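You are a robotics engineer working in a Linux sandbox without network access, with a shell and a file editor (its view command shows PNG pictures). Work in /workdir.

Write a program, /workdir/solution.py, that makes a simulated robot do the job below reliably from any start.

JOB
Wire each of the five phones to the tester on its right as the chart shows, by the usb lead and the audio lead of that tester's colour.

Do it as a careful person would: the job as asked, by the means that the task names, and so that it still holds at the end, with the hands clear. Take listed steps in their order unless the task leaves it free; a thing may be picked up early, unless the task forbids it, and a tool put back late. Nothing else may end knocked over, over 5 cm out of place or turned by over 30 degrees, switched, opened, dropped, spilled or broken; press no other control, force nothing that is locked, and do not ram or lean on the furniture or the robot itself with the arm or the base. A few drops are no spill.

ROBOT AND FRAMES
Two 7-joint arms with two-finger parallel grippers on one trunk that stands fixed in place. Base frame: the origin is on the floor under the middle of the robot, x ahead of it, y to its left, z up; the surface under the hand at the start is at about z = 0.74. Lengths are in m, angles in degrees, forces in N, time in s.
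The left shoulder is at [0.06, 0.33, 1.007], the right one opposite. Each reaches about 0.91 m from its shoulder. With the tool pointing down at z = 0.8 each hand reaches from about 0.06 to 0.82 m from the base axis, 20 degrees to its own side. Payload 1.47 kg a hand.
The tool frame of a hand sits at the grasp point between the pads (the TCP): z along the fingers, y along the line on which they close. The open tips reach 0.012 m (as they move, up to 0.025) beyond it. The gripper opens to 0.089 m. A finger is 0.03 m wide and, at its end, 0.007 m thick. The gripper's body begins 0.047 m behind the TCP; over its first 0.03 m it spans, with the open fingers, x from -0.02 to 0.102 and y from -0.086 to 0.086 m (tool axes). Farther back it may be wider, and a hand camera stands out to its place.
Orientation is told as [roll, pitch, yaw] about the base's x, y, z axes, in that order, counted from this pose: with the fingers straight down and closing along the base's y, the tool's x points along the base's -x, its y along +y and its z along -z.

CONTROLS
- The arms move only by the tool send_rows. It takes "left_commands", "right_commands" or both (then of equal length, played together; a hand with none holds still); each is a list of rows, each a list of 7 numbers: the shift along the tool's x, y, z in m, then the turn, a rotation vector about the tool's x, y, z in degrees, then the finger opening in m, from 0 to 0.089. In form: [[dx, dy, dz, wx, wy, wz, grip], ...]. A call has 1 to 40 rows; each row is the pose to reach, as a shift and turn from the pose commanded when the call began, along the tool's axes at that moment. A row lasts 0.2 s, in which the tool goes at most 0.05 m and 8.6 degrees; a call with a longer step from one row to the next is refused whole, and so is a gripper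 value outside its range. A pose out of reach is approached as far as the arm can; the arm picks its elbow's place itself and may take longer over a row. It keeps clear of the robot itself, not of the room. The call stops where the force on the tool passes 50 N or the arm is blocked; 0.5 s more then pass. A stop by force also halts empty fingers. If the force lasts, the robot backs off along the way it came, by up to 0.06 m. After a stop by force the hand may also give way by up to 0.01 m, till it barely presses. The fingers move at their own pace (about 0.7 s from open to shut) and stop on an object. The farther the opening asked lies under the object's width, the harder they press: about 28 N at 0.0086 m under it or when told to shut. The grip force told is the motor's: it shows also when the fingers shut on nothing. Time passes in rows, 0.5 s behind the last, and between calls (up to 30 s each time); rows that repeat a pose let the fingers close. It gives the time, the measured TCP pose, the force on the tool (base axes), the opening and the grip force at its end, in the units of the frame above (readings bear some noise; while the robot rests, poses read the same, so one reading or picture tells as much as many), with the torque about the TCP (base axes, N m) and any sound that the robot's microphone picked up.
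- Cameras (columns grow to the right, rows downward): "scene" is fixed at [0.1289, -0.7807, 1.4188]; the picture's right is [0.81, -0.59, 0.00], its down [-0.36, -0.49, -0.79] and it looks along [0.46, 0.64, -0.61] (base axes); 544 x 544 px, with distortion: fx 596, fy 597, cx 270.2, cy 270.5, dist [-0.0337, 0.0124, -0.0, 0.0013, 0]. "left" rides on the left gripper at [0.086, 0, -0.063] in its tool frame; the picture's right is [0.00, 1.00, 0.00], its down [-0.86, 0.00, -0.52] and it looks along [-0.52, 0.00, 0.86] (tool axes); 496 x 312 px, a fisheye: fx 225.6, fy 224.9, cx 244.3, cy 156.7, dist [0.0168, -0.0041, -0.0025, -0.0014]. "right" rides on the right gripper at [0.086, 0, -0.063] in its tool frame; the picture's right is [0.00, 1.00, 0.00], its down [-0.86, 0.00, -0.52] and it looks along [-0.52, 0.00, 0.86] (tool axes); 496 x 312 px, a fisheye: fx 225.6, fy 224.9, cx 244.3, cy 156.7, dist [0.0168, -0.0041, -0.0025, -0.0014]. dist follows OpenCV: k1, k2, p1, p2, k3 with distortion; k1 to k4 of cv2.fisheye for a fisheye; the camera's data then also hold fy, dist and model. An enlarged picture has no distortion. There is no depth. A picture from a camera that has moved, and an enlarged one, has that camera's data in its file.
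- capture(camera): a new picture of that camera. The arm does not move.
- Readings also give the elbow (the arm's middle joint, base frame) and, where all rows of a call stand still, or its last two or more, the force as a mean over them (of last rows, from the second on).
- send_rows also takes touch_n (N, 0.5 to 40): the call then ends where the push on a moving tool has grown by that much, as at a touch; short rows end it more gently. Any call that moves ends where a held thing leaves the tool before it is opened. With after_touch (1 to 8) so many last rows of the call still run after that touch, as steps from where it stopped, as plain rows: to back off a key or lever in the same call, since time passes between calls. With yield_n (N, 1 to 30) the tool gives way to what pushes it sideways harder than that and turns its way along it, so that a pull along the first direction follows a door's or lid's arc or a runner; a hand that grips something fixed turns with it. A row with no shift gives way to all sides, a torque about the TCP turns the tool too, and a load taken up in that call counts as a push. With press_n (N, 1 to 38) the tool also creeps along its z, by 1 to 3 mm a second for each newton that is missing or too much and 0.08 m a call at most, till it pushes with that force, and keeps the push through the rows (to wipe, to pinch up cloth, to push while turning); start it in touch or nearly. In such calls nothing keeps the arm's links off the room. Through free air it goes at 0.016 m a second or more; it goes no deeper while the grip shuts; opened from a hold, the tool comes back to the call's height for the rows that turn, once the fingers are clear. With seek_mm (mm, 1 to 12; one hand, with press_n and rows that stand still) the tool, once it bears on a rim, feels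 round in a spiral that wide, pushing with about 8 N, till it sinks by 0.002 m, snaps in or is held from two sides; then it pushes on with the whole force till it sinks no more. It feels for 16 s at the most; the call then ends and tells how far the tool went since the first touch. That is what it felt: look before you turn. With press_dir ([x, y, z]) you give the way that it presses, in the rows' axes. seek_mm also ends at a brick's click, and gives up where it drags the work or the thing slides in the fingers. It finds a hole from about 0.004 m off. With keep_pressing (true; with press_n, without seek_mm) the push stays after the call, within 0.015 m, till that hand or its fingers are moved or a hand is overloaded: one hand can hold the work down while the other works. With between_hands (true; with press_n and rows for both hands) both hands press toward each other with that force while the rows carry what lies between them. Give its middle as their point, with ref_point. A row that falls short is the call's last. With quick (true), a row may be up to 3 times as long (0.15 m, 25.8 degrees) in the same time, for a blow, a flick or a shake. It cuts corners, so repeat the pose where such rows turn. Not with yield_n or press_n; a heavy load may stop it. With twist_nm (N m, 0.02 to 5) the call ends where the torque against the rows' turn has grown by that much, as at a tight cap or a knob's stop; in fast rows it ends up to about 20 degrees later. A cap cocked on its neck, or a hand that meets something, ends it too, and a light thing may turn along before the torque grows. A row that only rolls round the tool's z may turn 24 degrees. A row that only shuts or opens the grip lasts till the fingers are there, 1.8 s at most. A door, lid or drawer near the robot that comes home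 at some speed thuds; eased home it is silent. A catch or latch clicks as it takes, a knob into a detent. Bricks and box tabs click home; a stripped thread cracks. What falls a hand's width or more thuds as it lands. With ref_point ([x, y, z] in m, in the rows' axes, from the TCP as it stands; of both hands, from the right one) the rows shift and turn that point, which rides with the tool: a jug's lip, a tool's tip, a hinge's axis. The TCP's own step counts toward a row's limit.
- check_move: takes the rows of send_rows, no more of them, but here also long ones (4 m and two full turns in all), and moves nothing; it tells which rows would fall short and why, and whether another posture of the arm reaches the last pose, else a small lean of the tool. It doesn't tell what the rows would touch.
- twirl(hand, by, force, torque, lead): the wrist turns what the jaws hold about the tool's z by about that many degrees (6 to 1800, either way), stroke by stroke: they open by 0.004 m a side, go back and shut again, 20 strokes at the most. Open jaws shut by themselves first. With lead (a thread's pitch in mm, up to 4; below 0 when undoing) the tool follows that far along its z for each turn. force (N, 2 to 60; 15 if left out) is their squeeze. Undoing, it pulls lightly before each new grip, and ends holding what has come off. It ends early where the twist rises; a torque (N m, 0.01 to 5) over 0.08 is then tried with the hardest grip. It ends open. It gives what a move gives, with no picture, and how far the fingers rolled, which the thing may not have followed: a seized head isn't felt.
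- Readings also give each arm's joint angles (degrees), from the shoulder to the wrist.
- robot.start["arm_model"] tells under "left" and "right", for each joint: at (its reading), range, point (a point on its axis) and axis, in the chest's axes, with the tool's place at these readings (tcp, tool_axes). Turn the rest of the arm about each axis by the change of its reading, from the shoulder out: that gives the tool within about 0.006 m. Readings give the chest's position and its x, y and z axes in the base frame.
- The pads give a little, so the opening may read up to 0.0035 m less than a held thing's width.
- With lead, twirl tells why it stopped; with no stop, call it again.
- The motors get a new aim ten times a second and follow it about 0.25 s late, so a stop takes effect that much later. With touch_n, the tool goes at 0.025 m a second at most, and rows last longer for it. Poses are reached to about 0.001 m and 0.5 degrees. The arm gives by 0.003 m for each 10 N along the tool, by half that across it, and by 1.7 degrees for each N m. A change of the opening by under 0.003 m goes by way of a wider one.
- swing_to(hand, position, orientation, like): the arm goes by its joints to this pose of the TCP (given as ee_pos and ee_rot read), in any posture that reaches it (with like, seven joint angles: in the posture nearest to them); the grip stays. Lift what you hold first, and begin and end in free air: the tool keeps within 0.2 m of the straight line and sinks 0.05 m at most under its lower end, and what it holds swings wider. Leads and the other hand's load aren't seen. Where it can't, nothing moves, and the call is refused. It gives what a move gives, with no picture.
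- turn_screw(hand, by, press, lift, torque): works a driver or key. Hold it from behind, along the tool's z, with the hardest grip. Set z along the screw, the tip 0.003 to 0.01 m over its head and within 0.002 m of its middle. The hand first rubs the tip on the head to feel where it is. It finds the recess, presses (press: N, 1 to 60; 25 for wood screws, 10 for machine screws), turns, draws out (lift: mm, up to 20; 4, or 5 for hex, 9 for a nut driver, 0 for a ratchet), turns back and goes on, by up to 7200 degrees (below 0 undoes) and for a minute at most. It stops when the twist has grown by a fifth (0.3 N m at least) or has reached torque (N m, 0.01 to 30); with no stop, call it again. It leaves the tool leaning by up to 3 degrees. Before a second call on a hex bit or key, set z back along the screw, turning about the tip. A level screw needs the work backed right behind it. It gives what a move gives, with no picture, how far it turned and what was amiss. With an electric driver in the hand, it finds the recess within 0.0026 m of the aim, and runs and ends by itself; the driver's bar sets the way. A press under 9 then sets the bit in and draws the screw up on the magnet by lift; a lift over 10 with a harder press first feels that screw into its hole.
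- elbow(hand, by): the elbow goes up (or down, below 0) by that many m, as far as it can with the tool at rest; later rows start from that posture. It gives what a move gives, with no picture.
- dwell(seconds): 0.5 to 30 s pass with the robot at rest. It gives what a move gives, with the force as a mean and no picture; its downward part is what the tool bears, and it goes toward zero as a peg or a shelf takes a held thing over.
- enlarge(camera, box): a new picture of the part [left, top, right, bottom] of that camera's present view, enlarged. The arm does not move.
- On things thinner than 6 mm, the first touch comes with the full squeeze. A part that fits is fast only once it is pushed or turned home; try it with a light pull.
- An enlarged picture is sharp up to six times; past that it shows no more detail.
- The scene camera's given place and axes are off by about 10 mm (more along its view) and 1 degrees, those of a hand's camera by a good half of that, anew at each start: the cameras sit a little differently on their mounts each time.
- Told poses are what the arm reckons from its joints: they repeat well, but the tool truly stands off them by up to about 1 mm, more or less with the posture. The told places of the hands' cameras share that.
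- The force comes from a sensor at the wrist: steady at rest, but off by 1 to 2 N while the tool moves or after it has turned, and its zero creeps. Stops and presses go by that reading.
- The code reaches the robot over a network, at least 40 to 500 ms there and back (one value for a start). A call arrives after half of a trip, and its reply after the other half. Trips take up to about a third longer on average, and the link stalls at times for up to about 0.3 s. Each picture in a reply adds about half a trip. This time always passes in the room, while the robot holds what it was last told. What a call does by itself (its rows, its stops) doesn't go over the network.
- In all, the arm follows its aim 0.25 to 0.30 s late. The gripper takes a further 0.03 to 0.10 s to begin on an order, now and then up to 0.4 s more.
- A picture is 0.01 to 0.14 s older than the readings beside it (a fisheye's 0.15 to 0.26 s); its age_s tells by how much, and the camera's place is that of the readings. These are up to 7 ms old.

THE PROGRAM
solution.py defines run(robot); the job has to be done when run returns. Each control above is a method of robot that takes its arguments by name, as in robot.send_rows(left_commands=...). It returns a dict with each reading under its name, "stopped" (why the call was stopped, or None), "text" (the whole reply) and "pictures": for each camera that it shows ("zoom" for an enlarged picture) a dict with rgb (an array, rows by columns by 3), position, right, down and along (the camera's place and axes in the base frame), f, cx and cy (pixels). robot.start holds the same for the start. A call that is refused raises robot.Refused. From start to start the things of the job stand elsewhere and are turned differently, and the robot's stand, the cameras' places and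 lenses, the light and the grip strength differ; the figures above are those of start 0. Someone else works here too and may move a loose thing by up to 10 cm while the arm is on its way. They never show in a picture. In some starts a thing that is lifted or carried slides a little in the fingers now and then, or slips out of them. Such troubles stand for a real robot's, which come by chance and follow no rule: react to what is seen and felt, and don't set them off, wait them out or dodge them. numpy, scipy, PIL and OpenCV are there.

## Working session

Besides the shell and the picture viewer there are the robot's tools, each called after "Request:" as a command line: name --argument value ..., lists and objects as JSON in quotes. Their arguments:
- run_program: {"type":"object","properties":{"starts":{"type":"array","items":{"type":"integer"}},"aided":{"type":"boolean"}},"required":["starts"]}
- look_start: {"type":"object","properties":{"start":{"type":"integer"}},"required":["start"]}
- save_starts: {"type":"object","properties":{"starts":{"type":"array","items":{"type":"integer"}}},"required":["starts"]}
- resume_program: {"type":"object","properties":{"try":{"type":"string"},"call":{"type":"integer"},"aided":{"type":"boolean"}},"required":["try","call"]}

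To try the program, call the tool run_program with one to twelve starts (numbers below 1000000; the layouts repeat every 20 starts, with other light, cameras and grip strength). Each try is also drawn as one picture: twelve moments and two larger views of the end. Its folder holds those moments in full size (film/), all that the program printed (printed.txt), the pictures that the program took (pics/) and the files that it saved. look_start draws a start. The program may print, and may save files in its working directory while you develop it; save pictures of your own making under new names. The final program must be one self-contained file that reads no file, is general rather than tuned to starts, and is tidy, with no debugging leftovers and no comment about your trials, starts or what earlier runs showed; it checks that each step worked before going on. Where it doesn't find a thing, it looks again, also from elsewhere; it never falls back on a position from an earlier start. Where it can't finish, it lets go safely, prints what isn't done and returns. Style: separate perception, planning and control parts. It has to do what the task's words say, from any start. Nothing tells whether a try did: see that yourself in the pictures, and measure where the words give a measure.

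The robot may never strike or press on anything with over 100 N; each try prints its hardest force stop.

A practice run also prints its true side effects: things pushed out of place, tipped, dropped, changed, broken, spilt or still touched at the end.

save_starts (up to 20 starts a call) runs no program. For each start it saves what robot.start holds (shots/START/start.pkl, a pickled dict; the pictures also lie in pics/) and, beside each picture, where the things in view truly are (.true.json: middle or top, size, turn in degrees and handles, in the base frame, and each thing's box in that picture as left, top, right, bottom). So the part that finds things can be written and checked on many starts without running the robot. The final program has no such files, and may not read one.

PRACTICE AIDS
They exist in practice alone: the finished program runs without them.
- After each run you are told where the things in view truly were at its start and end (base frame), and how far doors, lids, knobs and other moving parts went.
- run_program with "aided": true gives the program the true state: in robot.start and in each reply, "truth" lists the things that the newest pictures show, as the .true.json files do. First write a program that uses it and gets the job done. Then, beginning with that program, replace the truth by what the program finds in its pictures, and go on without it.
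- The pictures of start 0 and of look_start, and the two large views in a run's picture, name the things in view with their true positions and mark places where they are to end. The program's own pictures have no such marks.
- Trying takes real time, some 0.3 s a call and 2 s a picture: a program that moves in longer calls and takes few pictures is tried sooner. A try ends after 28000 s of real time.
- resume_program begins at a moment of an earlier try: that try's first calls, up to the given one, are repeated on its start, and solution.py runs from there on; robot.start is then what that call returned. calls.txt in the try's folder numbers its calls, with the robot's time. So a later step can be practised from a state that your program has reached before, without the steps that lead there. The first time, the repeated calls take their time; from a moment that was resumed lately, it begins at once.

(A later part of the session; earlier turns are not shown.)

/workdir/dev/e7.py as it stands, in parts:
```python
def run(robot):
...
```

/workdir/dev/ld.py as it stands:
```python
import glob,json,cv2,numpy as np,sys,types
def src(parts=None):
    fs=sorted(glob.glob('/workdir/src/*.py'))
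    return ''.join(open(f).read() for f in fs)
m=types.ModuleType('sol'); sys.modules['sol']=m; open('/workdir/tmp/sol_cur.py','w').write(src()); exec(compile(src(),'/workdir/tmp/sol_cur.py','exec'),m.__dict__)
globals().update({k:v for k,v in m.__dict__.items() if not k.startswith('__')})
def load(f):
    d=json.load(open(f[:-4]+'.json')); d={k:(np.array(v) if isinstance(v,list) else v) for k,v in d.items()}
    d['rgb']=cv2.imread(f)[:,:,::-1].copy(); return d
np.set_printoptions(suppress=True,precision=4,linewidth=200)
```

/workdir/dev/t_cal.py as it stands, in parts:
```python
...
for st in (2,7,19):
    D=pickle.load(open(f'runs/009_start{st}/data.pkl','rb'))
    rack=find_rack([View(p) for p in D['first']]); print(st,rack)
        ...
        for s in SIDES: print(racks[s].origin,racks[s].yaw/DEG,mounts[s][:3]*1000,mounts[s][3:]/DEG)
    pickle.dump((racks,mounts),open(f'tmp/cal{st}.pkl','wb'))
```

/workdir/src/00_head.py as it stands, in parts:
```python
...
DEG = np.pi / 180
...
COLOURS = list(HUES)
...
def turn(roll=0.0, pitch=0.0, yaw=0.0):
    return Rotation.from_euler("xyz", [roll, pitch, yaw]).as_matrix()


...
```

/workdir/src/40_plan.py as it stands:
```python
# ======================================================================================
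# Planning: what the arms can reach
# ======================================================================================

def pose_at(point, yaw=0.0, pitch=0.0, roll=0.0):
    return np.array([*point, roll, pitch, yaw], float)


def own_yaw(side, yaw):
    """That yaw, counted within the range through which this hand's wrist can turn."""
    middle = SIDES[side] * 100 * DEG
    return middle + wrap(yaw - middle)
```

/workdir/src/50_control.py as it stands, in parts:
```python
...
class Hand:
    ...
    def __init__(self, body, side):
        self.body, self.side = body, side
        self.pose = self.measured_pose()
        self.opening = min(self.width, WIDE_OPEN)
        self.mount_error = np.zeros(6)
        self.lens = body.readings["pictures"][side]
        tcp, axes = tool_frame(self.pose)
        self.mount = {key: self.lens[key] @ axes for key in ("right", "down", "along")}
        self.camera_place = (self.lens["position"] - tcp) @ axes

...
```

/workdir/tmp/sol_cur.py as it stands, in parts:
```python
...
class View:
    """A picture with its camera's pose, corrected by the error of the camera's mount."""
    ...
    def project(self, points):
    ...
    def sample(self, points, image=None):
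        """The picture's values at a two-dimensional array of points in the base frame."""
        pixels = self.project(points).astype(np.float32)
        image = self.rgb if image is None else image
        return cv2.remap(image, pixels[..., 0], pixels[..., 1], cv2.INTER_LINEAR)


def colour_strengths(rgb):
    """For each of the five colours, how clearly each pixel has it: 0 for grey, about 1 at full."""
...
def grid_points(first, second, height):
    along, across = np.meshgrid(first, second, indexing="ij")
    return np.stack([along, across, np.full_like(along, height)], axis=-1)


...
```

View /workdir/tmp/a.png

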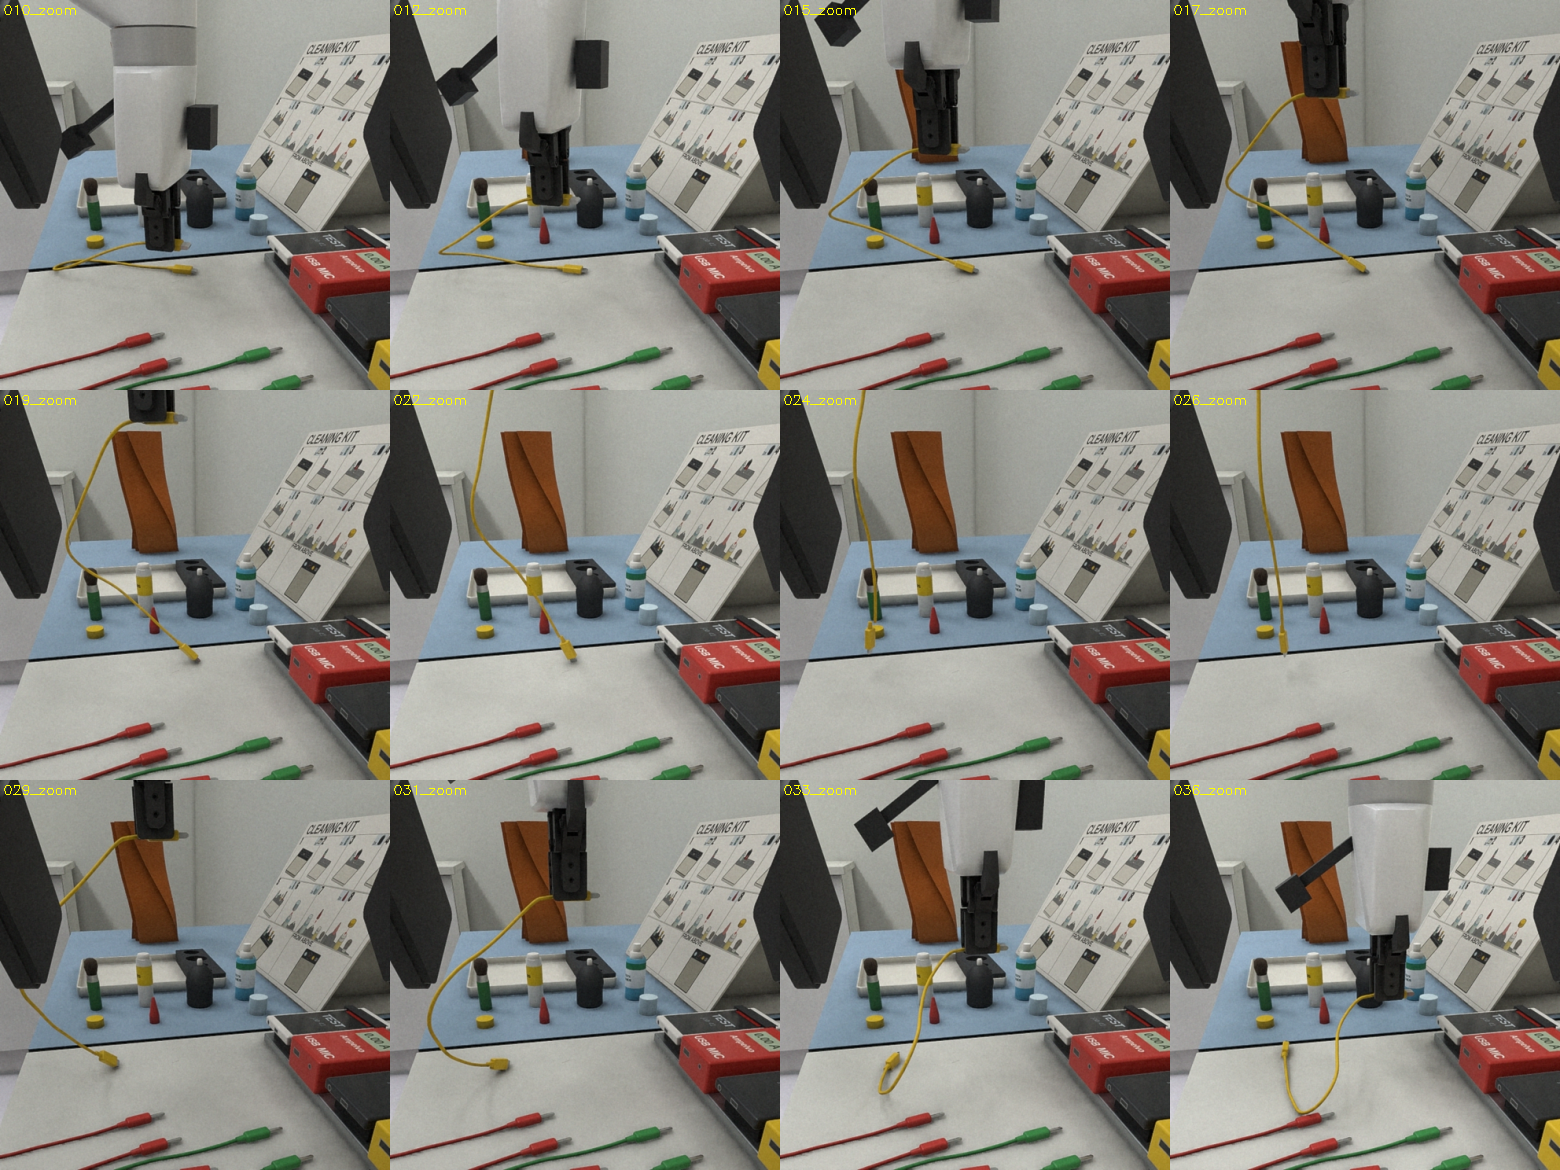

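```bash
cd /workdir && cat > dev/t.py <<'E'
import sys; sys.path.insert(0,'dev')
from ld import *
import pickle
rows=[]
for st in (2,7,19):
    racks,mounts=pickle.load(open(f'tmp/cal{st}.pkl','rb'))
    D=pickle.load(open(f'runs/009_start{st}/data.pkl','rb'))
    V=[View(p,mounts[s]) for s,p in D['survey']]
    T=[x for x in json.load(open(f'shots/{st}/pics/000_left.true.json')) if 'plug' in x['name']]
    ims=[]
    for x in T[:10]:
        c=np.array(x['centre']); yaw=(x['yaw']+90)*DEG
        v=max(V,key=lambda v:-np.abs(v.project(c)-248).max())
        g=grid_points(np.arange(0.028,-0.028,-0.0002),np.arange(0.015,-0.015,-0.0002),0)
        P=c+g@turn(yaw=yaw).T
        im=v.sample(P); s=v.sample(P,colour_strengths(v.rgb)[COLOURS.index(x['name'].split()[0])])
        ims.append(np.vstack([im[:,:,::-1]]))
    while len(ims)<10: ims.append(ims[0]*0)
    rows.append(np.hstack(ims))
cv2.imwrite('tmp/a.png',np.vstack(rows))
E
python3 dev/t.py
```

```text
Traceback (most recent call last):
  File "/workdir/dev/t.py", line 9, in <module>
    T=[x for x in json.load(open(f'shots/{st}/pics/000_left.true.json')) if 'plug' in x['name']]
                                                                                      ~^^^^^^^^
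TypeError: string indices must be integers, not 'str'
```

View /workdir/tmp/a.png

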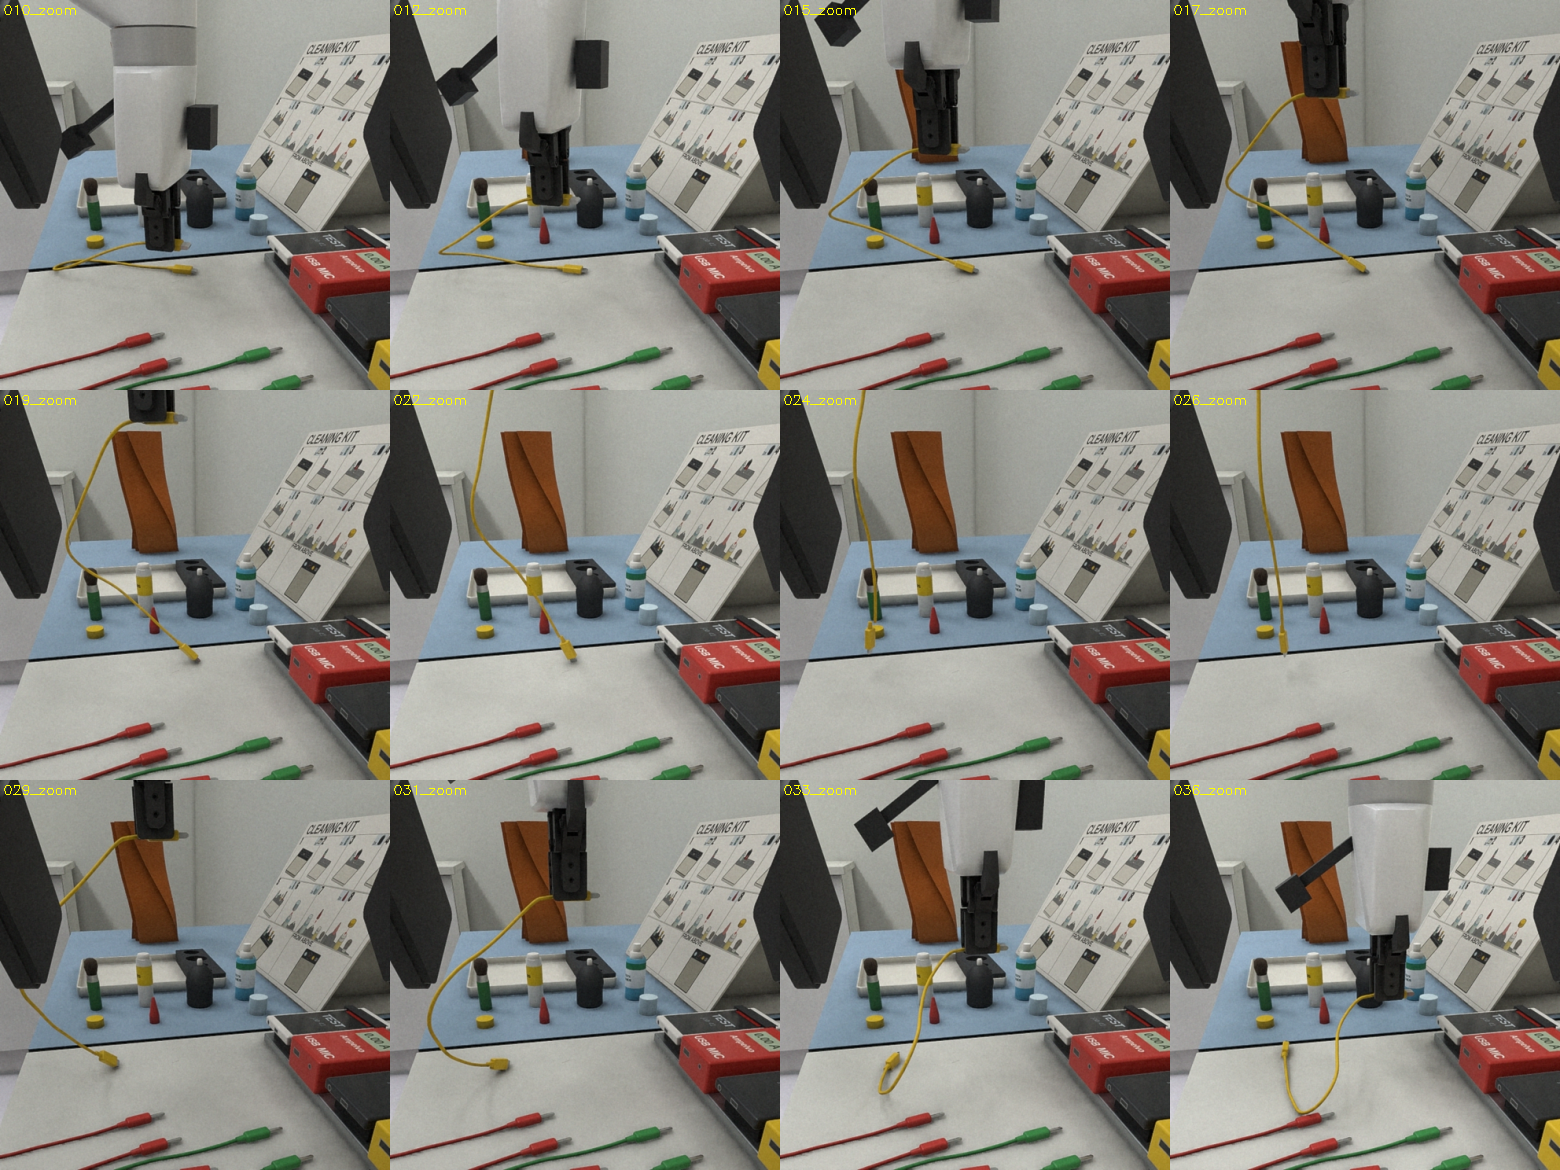

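```bash
cd /workdir && cat >> dev/ld.py <<'E'
def truth(st,cam='left'):
    out={}
    for cam in('left','right','scene'):
        for x in json.load(open(f'shots/{st}/pics/000_{cam}.true.json'))['things']: out[(x['name'],tuple(x['centre']))]=x
    return list(out.values())
E
sed -i "s/json.load(open(f'shots\/{st}\/pics\/000_left.true.json'))/truth(st)/" dev/t.py && python3 dev/t.py
```

```text
(no output)
```

View /workdir/tmp/a.png

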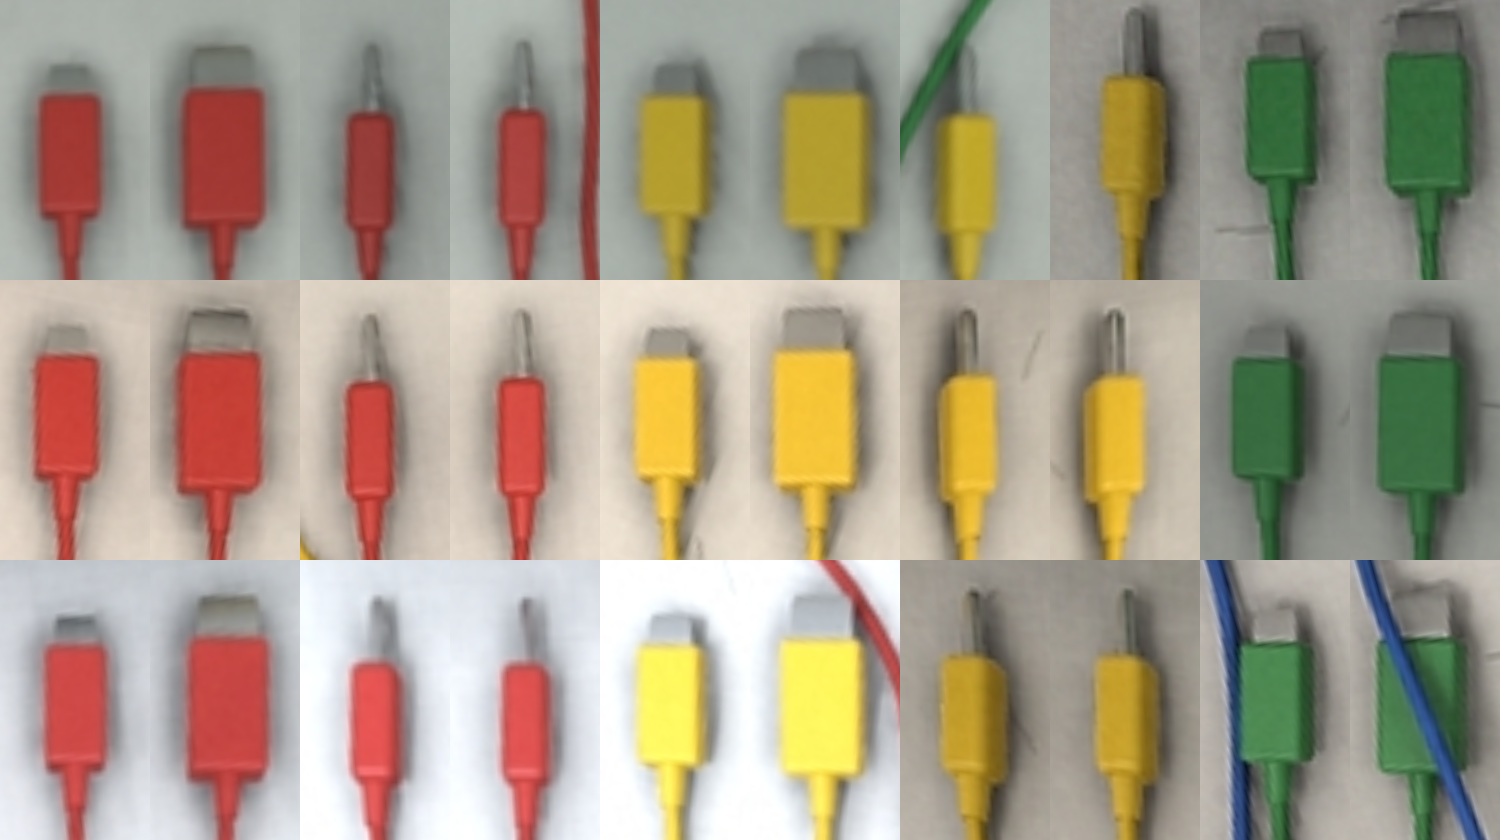

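```bash
cd /workdir && cat > src/00_head.py <<'E'
"""Wires five phones to their testers with the usb and audio leads of each tester's colour.

Each lead is lifted by its bend, which frees it from the others, and laid down in front of its
station; then its plugs are picked up one by one and pushed home. The file has four parts:
the model of the things, perception, planning and control; run() at the end ties them together.

Lengths are in m and angles in radians. Once the rack of stations is found, all places are told
in its frame: the origin lies on the table under the middle of the sockets' face, the first axis
points into the sockets, the second to the left and the third up.
"""
from collections import Counter
from dataclasses import dataclass, field, replace
from itertools import combinations, product

import cv2
import numpy as np
from scipy import ndimage
from scipy.optimize import least_squares
from scipy.spatial.transform import Rotation

# ======================================================================================
# Model: the robot and the things of the job
# ======================================================================================

MM = 0.001
DEG = np.pi / 180
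UP = np.array([0.0, 0.0, 1.0])

SIDES = {"left": 1, "right": -1}
SHOULDER = np.array([0.06, 0.33, 1.007])
TOOL_DOWN = np.diag([-1.0, 1.0, -1.0])
FINGER_REACH = 0.026        # from the TCP to the tips of nearly shut fingers
FINGER_HALF_WIDTH = 0.015
FINGER_THICKNESS = 0.007
WIDE_OPEN = 0.089
NOMINAL_TABLE_Z = 0.74

HUES = {"red": 0, "yellow": 46, "green": 130, "blue": 217, "purple": 274}
COLOURS = list(HUES)

CABLE_LENGTH = 0.30
CABLE_RADIUS = 0.0015
RELIEF_LENGTH = 0.009       # of the sleeve between a plug's body and its cable
BODY_HEIGHT = 0.0076


@dataclass(frozen=True)
class PlugShape:
    width: float
    length: float
    pin_length: float
    mouth: tuple            # half the width and half the height of its socket's mouth


PLUGS = {
    "small": PlugShape(0.0122, 0.022, 0.007, (0.00475, 0.00185)),
    "wide": PlugShape(0.0158, 0.026, 0.009, (0.00655, 0.00285)),
    "audio": PlugShape(0.0097, 0.022, 0.014, (0.0023, 0.0023)),
}

# For each lead: the device, the kind of plug and the offset to the left of the station's middle.
WIRING = {
    "usb": (("phone", "small", 0.0323), ("tester", "wide", -0.0265)),
    "audio": (("phone", "audio", 0.0584), ("tester", "audio", -0.0584)),
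}
SOCKET_HEIGHT = 0.0358
SOCKET_RIM = 0.0007
STATION_PITCH = 0.158
PLATE_FRONT = -0.009        # the rack's base plate stands out in front of the face
TESTER_OFFSET, TESTER_WIDTH, TESTER_LENGTH, TESTER_TOP = -0.0425, 0.064, 0.115, 0.049


@dataclass(frozen=True)
class Socket:
    colour: str
    lead: str
    device: str
    kind: str
    left: float

    @property
    def place(self):
        return np.array([0.0, self.left, SOCKET_HEIGHT])

    def __str__(self):
        return f"{self.colour} {self.lead} lead into the {self.device}"


def sockets_of(colours):
    """All sockets of a rack whose testers have these colours from left to right."""
    return [Socket(colour, lead, device, kind, ((len(colours) - 1) / 2 - index) * STATION_PITCH + offset)
            for index, colour in enumerate(colours)
            for lead, ends in WIRING.items() for device, kind, offset in ends]


@dataclass(frozen=True)
class Frame:
    """A level frame, given by its origin and yaw in the robot's base frame."""
    origin: np.ndarray
    yaw: float = 0.0

    def to_base(self, points):
        return self.origin + np.asarray(points, float) @ turn(yaw=self.yaw).T

    def from_base(self, points):
        return (np.asarray(points, float) - self.origin) @ turn(yaw=self.yaw)


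def heading(angle):
    return np.stack([np.cos(angle), np.sin(angle)], axis=-1)


def bearing(vector):
    return np.arctan2(vector[..., 1], vector[..., 0])


def wrap(angle):
    return (angle + np.pi) % (2 * np.pi) - np.pi


def turn(roll=0.0, pitch=0.0, yaw=0.0):
    return Rotation.from_euler("xyz", [roll, pitch, yaw]).as_matrix()


def placed(offsets, origin, yaw):
    """The places on the table of offsets (ahead, left) from one or many origins with their yaws."""
    offsets, yaw = np.asarray(offsets), np.asarray(yaw)[..., None]
    return (np.asarray(origin)[..., None, :] + offsets[:, :1] * heading(yaw)
            + offsets[:, 1:] * heading(yaw + np.pi / 2))


def lattice(first, second):
    return np.array(list(product(first, second)), float)


E
cat > src/10_view.py <<'E'
# ======================================================================================
# Perception: pictures
# ======================================================================================

class View:
    """A picture with its camera's pose in some frame, corrected by the error of the camera's mount."""

    def __init__(self, picture, frame, mount_error):
        self.picture = picture
        self.rgb = picture["rgb"]
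        told = np.stack([picture["right"], picture["down"], picture["along"]], axis=1)
        self.position = frame.from_base(picture["position"] + told @ mount_error[:3])
        self.axes = turn(yaw=-frame.yaw) @ told @ Rotation.from_rotvec(mount_error[3:]).as_matrix()

    def project(self, points):
        picture = self.picture
        x, y, z = np.moveaxis((np.asarray(points) - self.position) @ self.axes, -1, 0)
        if picture.get("model") == "fisheye":
            radius = np.hypot(x, y) + 1e-12
            angle = np.arctan2(radius, z)
            scale = angle * np.polyval([*picture["dist"][::-1], 1.0], angle ** 2) / radius
        else:
            scale = 1 / np.maximum(z, 1e-6)
        return np.stack([picture["f"] * x * scale + picture["cx"],
                         picture.get("fy", picture["f"]) * y * scale + picture["cy"]], axis=-1)

    def shows(self, points, margin=1):
        pixels = self.project(points)
        size = np.array(self.rgb.shape[1::-1])
        return np.all((pixels >= margin) & (pixels <= size - 1 - margin), axis=-1)

    def sample(self, points, images):
        """The values of images that lie like the picture, at a two-dimensional array of points."""
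        pixels = self.project(points).astype(np.float32)
        return np.stack([cv2.remap(image, pixels, None, cv2.INTER_LINEAR) for image in images])


def colour_strengths(rgb):
    """For each of the five colours, how clearly each pixel has it: 0 for grey, 1 at full."""
    image = rgb.astype(np.float32)
    top, low = image.max(axis=-1), image.min(axis=-1)
    grey = (top - low < 0.25 * top) & (top > 70) & (top < 250)
    if grey.sum() > 200:
        cast = np.median(image[grey], axis=0)
        image = image * (cast.mean() / cast)
    hsv = cv2.cvtColor(image, cv2.COLOR_RGB2HSV)
    saturation = np.clip(hsv[..., 1] * hsv[..., 2] / (hsv[..., 2] + 12) / 0.45 - 0.22, 0, 1)
    hue_gaps = [np.abs((hsv[..., 0] - hue + 180) % 360 - 180) for hue in HUES.values()]
    return np.stack([np.clip((30 - gap) / 10, 0, 1) * saturation for gap in hue_gaps]).astype(np.float32)


def disc(radius):
    return cv2.getStructuringElement(cv2.MORPH_ELLIPSE, (2 * radius + 1, 2 * radius + 1))


class Grid:
    """Square cells that cover a level rectangle; images on it have rows ahead and columns to the left."""

    def __init__(self, low, high, cell):
        self.low, self.cell = np.array(low, float), cell
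        axes = [np.arange(start, end, cell) for start, end in zip(low, high)]
        self.places = np.stack(np.meshgrid(*axes, indexing="ij"), axis=-1)
        self.shape = self.places.shape[:2]

    def points(self, height):
        return np.dstack([self.places, np.full(self.shape, height)])

    def cells(self, length):
        return max(1, round(length / self.cell))

    def read(self, image, places, outside=0.0):
        indices = np.moveaxis((np.asarray(places) - self.low) / self.cell, -1, 0)
        return ndimage.map_coordinates(image, indices.reshape(2, -1), order=1, cval=outside).reshape(indices.shape[1:])

    def stroke(self, places, width):
        """A mask of the line through these places."""
        mask = np.zeros(self.shape, np.uint8)
        corners = np.round((np.asarray(places) - self.low) / self.cell).astype(np.int32)[:, ::-1]
        cv2.polylines(mask, [np.ascontiguousarray(corners)], False, 1, self.cells(width))
        return mask > 0


class Patch:
    """The colours of thin things in a level plane, as one view shows them, seen from above."""

    def __init__(self, view, grid, height):
        self.grid = grid
        self.eye = view.position - height * UP
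        points = grid.points(height)
        self.seen = view.shows(points)
        self.strengths = view.sample(points, colour_strengths(view.rgb))
        broad = np.ones((grid.cells(0.04) | 1,) * 2, np.uint8)
        for strength in self.strengths:
            smooth = cv2.blur(np.where(self.seen, strength, 1).astype(np.float32), (grid.cells(0.003),) * 2)
            ground = cv2.morphologyEx(smooth, cv2.MORPH_OPEN, broad)
            strength[:] = np.clip((strength - ground) / np.maximum(1 - ground, 0.4), 0, 1) * self.seen

    def slant(self, places):
        """How far a thing at these places seems to shift for each unit of its height."""
        return (places - self.eye[:2]) / self.eye[2]


def own_and_other(strengths, colour):
    """The strength of one colour, and that of the strongest other one."""
    index = COLOURS.index(colour)
    return strengths[index], np.delete(strengths, index, axis=0).max(axis=0)


E
cat > src/20_rack.py <<'E'
# ======================================================================================
# Perception: the rack and its sockets
# ======================================================================================

def find_testers(view):
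    """Lists (colour, middle of the front edge) of what looks like a tester's top: a patch of its
    colour and size that ends sharply at the far end and on the side away from the camera."""
    grid = Grid((0.3, -0.7), (1.05, 0.7), 2 * MM)
    length, width, band = grid.cells(TESTER_LENGTH), grid.cells(TESTER_WIDTH), 4
    on_the_left = grid.places[..., 1] > view.position[1]
    found = []
    for colour, strength in zip(COLOURS, view.sample(grid.points(TESTER_TOP), colour_strengths(view.rgb))):
        top = cv2.morphologyEx(strength, cv2.MORPH_CLOSE, disc(7))
        beyond = np.roll(cv2.blur(top, (width, band)), -(length + band) // 2, axis=0)
        strip = cv2.blur(top, (band, length))
        beside = np.where(on_the_left, *(np.roll(strip, way * (width + band) // 2, axis=1) for way in (-1, 1)))
        score = cv2.blur(top, (width, length)) - beyond - beside
        peaks = (score > 0.45) & (score == ndimage.maximum_filter(score, 41))
        found += [(colour, place - [TESTER_LENGTH / 2, 0]) for place in grid.places[peaks]]
    return found


def find_rack(views):
    """The rack's rough frame and its testers' colours from left to right, or None if they are not
    all seen in a row. The views are told in a frame on the table under the robot."""
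    testers = [tester for view in views for tester in find_testers(view)]
    best, best_votes = None, 0
    for _, anchor in testers:
        slots = {}
        for colour, place in testers:
            shift = place - anchor
            slot = round(shift[1] / STATION_PITCH)
            if abs(shift[1] - slot * STATION_PITCH) < 0.03 and abs(shift[0]) < 0.02 + 0.1 * abs(shift[1]):
                slots.setdefault((-slot, colour), []).append(place)
        order = sorted(slots)
        whole = (sorted(colour for _, colour in order) == sorted(COLOURS)
                 and np.all(np.diff([slot for slot, _ in order]) == 1))
        votes = sum(map(len, slots.values()))
        if whole and votes > best_votes:
            places = np.array([np.median(slots[key], axis=0) for key in order])
            yaw = np.median([bearing(one - other) for one, other in combinations(places, 2)]) - np.pi / 2
            middle = places.mean(axis=0) - TESTER_OFFSET * heading(yaw + np.pi / 2)
            best = Frame(np.append(middle, NOMINAL_TABLE_Z), yaw), [colour for _, colour in order]
            best_votes = votes
    return best


def mouth_outline(kind, grown):
    """Points (left, up) round a socket's mouth, that far outside of it."""
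    half_width, half_height = PLUGS[kind].mouth
    if kind == "audio":
        return (half_width + grown) * heading(np.linspace(0, 2 * np.pi, 24, endpoint=False))
    steps = np.linspace(-0.85, 0.85, 6)
    return np.concatenate([lattice(steps * half_width, [-half_height - grown, half_height + grown]),
                           lattice([-half_width - grown, half_width + grown], steps * half_height)])


def find_socket(view, socket, reach, least_contrast=0.25):
    """The middle of a dark mouth in a light rim within reach of the socket's place, or None."""
    if not view.shows(socket.place, margin=10):
        return None
    cell = 0.15 * MM if reach < 0.008 else 0.25 * MM
    span, pad = round(reach / cell), round(0.008 / cell)
    steps = np.arange(-span - pad, span + pad + 1) * cell
    points = socket.place + np.stack(np.meshgrid(0.0, steps, steps, indexing="ij"), axis=-1)[0]
    face = view.sample(points, [view.rgb.astype(np.float32).mean(axis=2)])[0]
    face = np.log(cv2.GaussianBlur(face, (0, 0), 1) + 12)

    def along_outline(grown):
        corners = np.round(mouth_outline(socket.kind, grown) / cell).astype(int) + pad
        return np.stack([face[i:i + 2 * span + 1, j:j + 2 * span + 1] for i, j in corners])

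    rises = np.tanh((along_outline(SOCKET_RIM / 2) - along_outline(-0.6 * SOCKET_RIM)) / 0.5)
    score = cv2.GaussianBlur(rises.mean(axis=0) - 0.5 * rises.std(axis=0), (0, 0), 1)
    peak = np.unravel_index(np.argmax(score), score.shape)
    if score[peak] < least_contrast:
        return None
    weights = np.clip(score - 0.8 * score[peak], 0, None)
    labels, _ = ndimage.label(weights > 0)
    middle = np.array(ndimage.center_of_mass(weights * (labels == labels[peak])))
    return socket.place + np.append(0, (middle - span) * cell)


def adjust(rack, sightings, table_heights, height_doubt):
    """Fits the rack's frame and the cameras' mount errors to sightings (side, picture, socket, pixel).
    The hands may disagree a little about where the rack is, so each gets its own frame."""
    def unpack(values):
        fitted = {}
        for side, own in zip(SIDES, values[3:].reshape(2, 9)):
            origin = np.append(rack.origin[:2] + values[:2], table_heights[side]) + own[6:]
            fitted[side] = Frame(origin, rack.yaw + values[2]), own[:6]
        return fitted

    def misfits(values):
        fitted = unpack(values)
        seen = [(View(picture, *fitted[side]).project(socket.place) - pixel) / (0.003 * picture["f"])
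                for side, picture, socket, pixel in sightings]
        return np.concatenate([*seen, values / doubts])

    doubts = np.array([0.03, 0.03, 0.05] + 2 * ([5 * MM] * 3 + [0.5 * DEG] * 3 + [0.7 * MM, 0.7 * MM, height_doubt]))
    return unpack(least_squares(misfits, np.zeros(len(doubts)), x_scale=doubts, loss="soft_l1", f_scale=1.5).x)


def calibrate(rack, shots, table_heights, height_doubt, fitted=None):
    """Each hand's frame and mount error from shots (side, picture, sockets in it), or None if too few
    sockets are seen. An earlier result narrows the search."""
    reaches = [0.004] if fitted else [0.016, 0.005]
    fitted = fitted or {side: (rack, np.zeros(6)) for side in SIDES}
    for reach in reaches:
        sightings = []
        for side, picture, sockets in shots:
            view = View(picture, *fitted[side])
            found = [(socket, find_socket(view, socket, reach)) for socket in sockets]
            sightings += [(side, picture, socket, view.project(place)) for socket, place in found if place is not None]
        if any(sum(sighting[0] == side for sighting in sightings) < 12 for side in SIDES):
            return None
        fitted = adjust(rack, sightings, table_heights, height_doubt)
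    return fitted


E
cat > src/30_leads.py <<'E'
# ======================================================================================
# Perception: plugs and cables
# ======================================================================================

TRACE_STEP = 4 * MM


@dataclass(eq=False)
class Plug:
    """A plug's body as seen: its middle on the table, the way that it points and its size."""
    colour: str
    middle: np.ndarray
    yaw: float
    length: float
    width: float
    misfit: float = 0.0

    def along(self, distance):
        return self.middle + distance * heading(self.yaw)

    @property
    def front(self):
        return self.along(self.length / 2)

    @property
    def tail(self):
        return self.along(-self.length / 2 - RELIEF_LENGTH)

    def unlikeness(self, kind):
        """How badly its size fits that kind, lying flat or on its side, in mm."""
        shape = PLUGS[kind]
        across = min(abs(self.width - shape.width), abs(self.width - BODY_HEIGHT) + 1 * MM)
        return (across + 0.4 * abs(self.length - shape.length)) / MM

    @property
    def kind(self):
        return min(PLUGS, key=self.unlikeness)

    def outline(self, grid, margin, pin=True):
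        """A mask of the room that it takes."""
        reach = max(self.length - self.width, 0) / 2
        mask = grid.stroke([self.along(-reach - 2 * MM), self.along(reach + 2 * MM)], self.width + 2 * margin)
        mask |= grid.stroke([self.tail, self.middle], 5 * MM + 2 * margin)
        if pin:
            shape = PLUGS[self.kind]
            tip = self.along(self.length / 2 + shape.pin_length - shape.mouth[0])
            mask |= grid.stroke([self.middle, tip], 2 * (shape.mouth[0] + margin))
        return mask


def outside_of_plug(offsets, length, width, slant):
    """How far offsets (ahead, left) lie outside of the outline of a body and its sleeve, seen at a slant."""
    ahead, left = offsets.T
    sweep = np.abs(slant) * (BODY_HEIGHT / 2 - 0.5 * MM)
    normal = np.array([-slant[1], slant[0]]) / (np.hypot(*slant) + 1e-9)
    body = np.max([np.abs(ahead) - length / 2 - sweep[0], np.abs(left) - width / 2 - sweep[1],
                   np.abs(offsets @ normal) - np.abs(normal) @ [length / 2, width / 2]], axis=0)
    radius = np.interp(ahead, [-length / 2 - RELIEF_LENGTH, -length / 2], [2 * MM, 2.8 * MM])
    return np.minimum(body, np.maximum(np.abs(left) - radius * np.hypot(1, slant[1]), ahead))


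def fit_plug(patch, guess):
    """Fits the outline of a plug to its colour in the patch. Other cables may cover it or lie beside it."""
    step = 0.6 * MM
    offsets = lattice(np.arange(-0.021, 0.022, step), np.arange(-0.0141, 0.0142, step))
    places = placed(offsets, guess.middle, guess.yaw)
    own, other = own_and_other([patch.grid.read(strength, places) for strength in patch.strengths], guess.colour)
    trusted = np.clip(1 - 2 * other, 0, 1) * patch.grid.read(patch.seen.astype(np.float32), places)
    slant = placed([patch.slant(guess.middle)], np.zeros(2), -guess.yaw)[0]

    def misfits(values, softness):
        moved = placed(offsets - values[:2], np.zeros(2), -values[2])
        outside = outside_of_plug(moved, *values[3:], slant)
        gap = own - (0.5 - 0.5 * np.tanh(outside / softness))
        near = np.exp(-np.square(np.maximum(outside, 0) / (3 * softness)))
        return np.append(gap * trusted * np.where(gap > 0, near, 1), (values[3:] - [0.023, 0.012]) / (4 * MM))

    values = np.array([0, 0, 0, guess.length, guess.width])
    for softness in (1.3 * MM, 0.7 * MM):
        fit = least_squares(misfits, values, x_scale=[MM, MM, 0.1, MM, MM], args=(softness,), max_nfev=12, ftol=1e-3)
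        values = fit.x
    misfit = np.sqrt(2 * fit.cost * step ** 2 / abs(values[3] * values[4]))
    return Plug(guess.colour, placed([values[:2]], guess.middle, guess.yaw)[0], wrap(guess.yaw + values[2]),
                *values[3:], misfit)


def plug_guesses(grid, strengths, colour):
    """Rough plugs, the likeliest first: thick spots of a colour with a cable behind and none around."""
    own, other = own_and_other(strengths, colour)
    own = np.maximum(own, np.minimum(cv2.morphologyEx(own, cv2.MORPH_CLOSE, disc(grid.cells(3 * MM))), other))
    thickness = cv2.distanceTransform((own > 0.5).astype(np.uint8), cv2.DIST_L2, 3) * grid.cell
    stride = grid.cells(1.6 * MM)
    middles = grid.places[::stride, ::stride][thickness[::stride, ::stride] > 3.1 * MM]
    if not len(middles):
        return []
    middles = middles[::1 + len(middles) // 1500]
    yaws, widths = np.arange(0, 2 * np.pi, 12 * DEG), (0.0095, 0.015)
    ahead = np.array([-9, -4.5, 0, 4.5, 9]) * MM
    scores = []
    for width in widths:
        parts = [(1.0, lattice(ahead, np.array([-1, 0, 1]) * (width / 2 - 1.5 * MM))),
                 (0.5, lattice([-0.016, -0.019, -0.022], [0])),
                 (-0.5, lattice(ahead, np.array([-1, 1]) * (width / 2 + 4 * MM))),
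                 (-0.4, lattice([0.0175], [-0.003, 0, 0.003])),
                 (-0.3, lattice([-0.019], [-0.006, 0.006]))]
        scores.append(sum(weight * grid.read(own, placed(offsets, middles[:, None], yaws)).mean(axis=-1)
                          for weight, offsets in parts))
    scores, guesses = np.array(scores), []
    while scores.max() > 0.95 and len(guesses) < 8:
        which, where, way = np.unravel_index(np.argmax(scores), scores.shape)
        guesses.append(Plug(colour, middles[where], yaws[way], 0.023, widths[which]))
        local = placed(middles - middles[where], np.zeros(2), -yaws[way])
        scores[:, np.all(np.abs(local) < [0.018, 0.008], axis=1)] = 0
    return guesses


def trace_cable(grid, ridge, start, yaw, ends):
    """Follows a cable from a start by a beam search. For each plug of ends that a cable of the right
    length can reach, and under None for the best open path, gives (share of it seen, path)."""
    turns = np.array([0, -6, 6, -14, 14, -26, 26]) * DEG
    places, yaws, scores = np.array([start]), np.array([yaw]), np.zeros(1)
    history, results = [], {}

    def path_to(index):
        path = []
        for earlier, parents in reversed(history):
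            path.append(earlier[index])
            index = parents[index]
        return np.array([start, *path[::-1]])

    for count in range(1, round(1.08 * CABLE_LENGTH / TRACE_STEP) + 1):
        yaws = yaws[:, None] + turns
        steps = TRACE_STEP * heading(yaws)
        gains = (grid.read(ridge, places[:, None] + steps / 2) + grid.read(ridge, places[:, None] + steps)) / 2
        scores = (scores[:, None] + gains - 1.2 * turns ** 2).ravel()
        places, yaws = (places[:, None] + steps).reshape(-1, 2), yaws.ravel()
        order = np.argsort(-scores)
        keys = np.round(np.column_stack([places / (2.5 * MM), wrap(yaws) / (15 * DEG)]))[order] @ [1e6, 1e2, 1]
        kept = order[np.sort(np.unique(keys, return_index=True)[1])[:300]]
        places, yaws, scores = places[kept], yaws[kept], scores[kept]
        history.append((places, kept // len(turns)))
        length = count * TRACE_STEP
        if count == round(0.7 * CABLE_LENGTH / TRACE_STEP):
            results[None] = scores[0] / count, path_to(0)
        for end in ends if length > 0.86 * CABLE_LENGTH else []:
            misses = (np.linalg.norm(places - end.tail, axis=1) / (3 * MM)) ** 2 + (wrap(yaws - end.yaw) / 0.5) ** 2
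            shares = (scores - misses - ((length - CABLE_LENGTH) / 0.015) ** 2) / count
            if shares.max() > results.get(end, (0.5,))[0]:
                results[end] = shares.max(), path_to(shares.argmax())
    return results


@dataclass(eq=False)
class Lead:
    """A lead that is not yet fully plugged in, with the loose plug seen for each of its open sockets."""
    colour: str
    name: str
    sockets: list
    plugs: list             # None where a plug is not seen
    path: np.ndarray        # of its cable from a plug's tail on, in even steps
    whole: bool             # whether the path leads all the way to the other plug


class Table:
    """What some views show of the leads on the table."""

    def __init__(self, views, grid, height=BODY_HEIGHT / 2):
        self.grid = grid
        self.patches = [Patch(view, grid, height) for view in views]
        slants = [np.where(ndimage.binary_erosion(patch.seen, iterations=3, border_value=1),
                           np.linalg.norm(patch.slant(grid.places), axis=-1), 9) for patch in self.patches]
        choice = np.argmin(slants, axis=0)
        self.strengths = sum(patch.strengths * (choice == index) for index, patch in enumerate(self.patches))
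        self.found = {}

    def plugs(self, colour):
        """The loose plugs of a colour."""
        if colour not in self.found:
            plugs = []
            for guess in plug_guesses(self.grid, self.strengths, colour):
                corners = placed(lattice([-0.022, 0.018], [-0.012, 0.012]), guess.middle, guess.yaw)
                patch = max(self.patches, key=lambda patch: self.grid.read(patch.seen.astype(np.float32), corners).sum()
                            - np.linalg.norm(patch.slant(guess.middle)))
                plug = fit_plug(patch, guess)
                is_new = all(np.linalg.norm(plug.middle - other.middle) > 7 * MM for other in plugs)
                if is_new and plug.misfit < 0.45 and plug.unlikeness(plug.kind) < 4:
                    plugs.append(plug)
            self.found[colour] = plugs
        return self.found[colour]

    def ridge(self, colour):
        """High along the middle of that colour's cables, and fair where another colour may hide them."""
        own, other = own_and_other(self.strengths, colour)
        return cv2.GaussianBlur(np.maximum(own, 0.55 * other), (0, 0), 0.7 * MM / self.grid.cell)

    def leads(self, colour, open_sockets):
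        """The leads of a colour that have open sockets; the plugs seen are shared out by size and cable."""
        groups = [group for name in WIRING
                  if (group := [socket for socket in open_sockets if (socket.colour, socket.lead) == (colour, name)])]
        if not groups:
            return []
        plugs, ridge = self.plugs(colour)[:6], self.ridge(colour)
        traces = {plug: trace_cable(self.grid, ridge, plug.tail, plug.yaw + np.pi, [end for end in plugs if end is not plug])
                  for plug in plugs}

        def readings(sockets):
            for ends in product([None, *plugs], repeat=len(sockets)):
                seen = [plug for plug in ends if plug]
                links = [traces[one][other] for one, other in (seen, seen[::-1])
                         if other in traces[one]] if len(seen) == 2 else []
                if len(set(seen)) < len(seen):
                    continue
                share, path = max(links or [traces[plug][None] for plug in seen] or [(0.6, None)], key=lambda link: link[0])
                cost = sum(plug.unlikeness(socket.kind) + 3 * plug.misfit if plug else 8 for plug, socket in zip(ends, sockets))
                cost += 25 * (0.8 - share) + (4 if len(seen) == 2 and not links else 0)
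                if len(seen) == 2 and np.sin(bearing(seen[0].middle - seen[1].middle) - seen[0].yaw) < 0:
                    cost += 0.5
                yield cost, Lead(colour, sockets[0].lead, sockets, list(ends), path, bool(links))

        def shares_no_plug(choice):
            seen = [plug for _, lead in choice for plug in lead.plugs if plug]
            return len(set(seen)) == len(seen)

        choices = filter(shares_no_plug, product(*(list(readings(group)) for group in groups)))
        return [lead for _, lead in min(choices, key=lambda choice: sum(cost for cost, _ in choice))]


E
cat > dev/t_per.py <<'E'
import sys; sys.path.insert(0,'dev')
from ld import *
import pickle,time
def draw(T,leads,scale=1):
    g=T.grid; cols=np.array([[0,0,255],[0,220,255],[0,170,0],[255,80,0],[200,0,160]],np.float32)
    im=255-np.einsum('kij,kc->ijc',T.strengths,255-cols).clip(0,255)*0.6
    im=cv2.resize(im.astype(np.uint8),None,fx=scale,fy=scale)
    px=lambda p:(((np.asarray(p)-g.low)/g.cell+0.5)*scale).round().astype(np.int32)[...,::-1].copy()
    for L in leads:
        if L.path is not None: cv2.polylines(im,[px(L.path)],False,(0,0,0) if L.whole else (128,128,128),1)
        for p,s in zip(L.plugs,L.sockets):
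            if p: cv2.polylines(im,[px(placed(np.array([[1,1],[1.5,0],[1,-1],[-1,-1],[-1,1]])*[p.length/2,p.width/2],p.middle,p.yaw))],True,(0,0,0),1)
    return im,px
def label(im,px,leads):
    im=np.ascontiguousarray(im[::-1,::-1])
    for L in leads:
        for p,s in zip(L.plugs,L.sockets):
            if p: q=px(p.along(0.025)); cv2.putText(im,s.kind[0],(im.shape[1]-int(q[0])-4,im.shape[0]-int(q[1])),0,0.5,(0,0,0),1)
    return im
if __name__=='__main__':
  out=[]
  for st in (2,7,19):
    D=pickle.load(open(f'runs/009_start{st}/data.pkl','rb'))
    base=Frame(np.array([0,0,0.74])); rack,colours=find_rack([View(p,base,np.zeros(6)) for p in D['first']]); S=sockets_of(colours)
    t=time.time(); fit=calibrate(rack,[(s,p,S[4*i:4*i+4]) for s,i,p in D['cal']],{s:0.74 for s in SIDES},0.0003); print(time.time()-t,fit)
    t=time.time(); T=Table([View(p,*fit[s]) for s,p in D['survey']],Grid((-0.39,-0.56),(-0.004,0.56),0.0008)); print('table',time.time()-t)
    t=time.time(); [T.plugs(c) for c in COLOURS]; print('plugs',time.time()-t)
    t=time.time(); leads=[L for c in COLOURS for L in T.leads(c,S)]; print('leads',time.time()-t)
    for L in leads: print(L.colour,L.name,L.whole,len(L.path),[p and '%.1fx%.1f m%.2f'%(p.length*1000,p.width*1000,p.misfit) for p in L.plugs],len(T.plugs(L.colour)))
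    out.append(label(*draw(T,leads),leads))
  cv2.imwrite('tmp/a.png',np.vstack(out))
E
mv src/40_plan.py src/40_plan.old; mv src/50_control.py src/50_control.old; python3 dev/t_per.py
```

```text
6.721206903457642 {'left': (Frame(origin=array([ 0.7009, -0.041 ,  0.7398]), yaw=np.float64(0.001554108934561151)), array([ 0.0006, -0.006 ,  0.0039,  0.0059, -0.0009,  0.0069])), 'right': (Frame(origin=array([ 0.7012, -0.0414,  0.74  ]), yaw=np.float64(0.001554108934561151)), array([-0.0016,  0.0013,  0.0005,  0.0001, -0.0056, -0.0014]))}
table 4.278682231903076
plugs 2.4589664936065674
leads 2.9553868770599365
red usb True 80 ['22.9x12.0 m0.08', '26.3x15.1 m0.08'] 5
red audio True 82 ['22.5x8.7 m0.10', '22.6x9.4 m0.09'] 5
yellow usb True 79 ['23.6x12.0 m0.11', '27.1x15.7 m0.11'] 4
yellow audio True 81 ['23.4x8.3 m0.14', '23.4x8.4 m0.15'] 4
green usb True 81 ['21.6x10.4 m0.25', '24.6x14.0 m0.23'] 4
green audio True 82 ['20.6x6.7 m0.28', '20.7x6.6 m0.28'] 4
blue usb True 81 ['23.5x11.4 m0.08', '26.5x15.4 m0.08'] 4
blue audio True 81 ['22.4x8.5 m0.10', '22.3x8.2 m0.10'] 4
purple usb True 79 ['22.8x11.6 m0.21', '25.8x14.8 m0.19'] 4
purple audio True 81 ['21.6x8.3 m0.17', '21.8x8.2 m0.18'] 4
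7.328008651733398 {'left': (Frame(origin=array([ 0.6509, -0.0917,  0.7401]), yaw=np.float64(-0.0003651306320880815)), array([ 0.0085, -0.0001, -0.0017,  0.    ,  0.003 , -0.0032])), 'right': (Frame(origin=array([ 0.6513, -0.0928,  0.7399]), yaw=np.float64(-0.0003651306320880815)), array([-0.0029, -0.003 ,  0.0031,  0.0047,  0.0046,  0.0019]))}
table 3.238532066345215
plugs 2.1184215545654297
leads 2.8067939281463623
red usb True 81 ['23.4x12.2 m0.09', '26.4x15.3 m0.08'] 5
red audio True 81 ['23.2x9.2 m0.10', '23.3x9.7 m0.10'] 5
yellow usb True 79 ['24.0x12.5 m0.13', '27.2x16.6 m0.11'] 4
yellow audio True 81 ['23.6x8.8 m0.15', '23.4x8.8 m0.15'] 4
green usb True 81 ['20.9x10.0 m0.33', '24.3x13.7 m0.31'] 4
green audio True 82 ['20.0x7.8 m0.22', '20.7x6.0 m0.25'] 4
blue usb True 81 ['22.9x11.5 m0.08', '26.1x15.5 m0.09'] 4
blue audio True 81 ['22.2x8.8 m0.11', '22.4x8.4 m0.09'] 4
purple usb True 79 ['22.8x11.3 m0.23', '25.9x14.5 m0.18'] 4
purple audio True 82 ['21.1x8.1 m0.18', '21.3x8.5 m0.16'] 4
7.628933429718018 {'left': (Frame(origin=array([ 0.7005, -0.0423,  0.7399]), yaw=np.float64(0.000636971768317611)), array([ 0.0022,  0.0012,  0.0005, -0.0035, -0.004 , -0.0014])), 'right': (Frame(origin=array([ 0.7009, -0.0419,  0.74  ]), yaw=np.float64(0.000636971768317611)), array([0.003 , 0.0027, 0.01  , 0.0024, 0.005 , 0.0078]))}
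table 2.120591640472412
plugs 2.076795816421509
leads 2.8513197898864746
red usb True 80 ['22.9x12.5 m0.10', '26.3x15.7 m0.09'] 5
red audio True 82 ['22.5x8.1 m0.11', '22.1x8.4 m0.11'] 5
yellow usb True 79 ['23.6x11.9 m0.10', '26.8x15.9 m0.10'] 4
yellow audio True 82 ['23.5x8.4 m0.15', '23.6x8.2 m0.15'] 4
green usb True 82 ['20.8x6.7 m0.26', '20.9x6.5 m0.28'] 3
green audio False 53 [None, '21.7x9.7 m0.34'] 3
blue usb True 80 ['23.1x11.2 m0.07', '26.3x15.0 m0.08'] 4
blue audio True 81 ['22.2x8.8 m0.10', '22.4x8.5 m0.10'] 4
purple usb True 79 ['22.6x11.7 m0.18', '25.7x14.9 m0.16'] 4
purple audio True 82 ['21.5x7.5 m0.19', '21.5x8.0 m0.19'] 4
```

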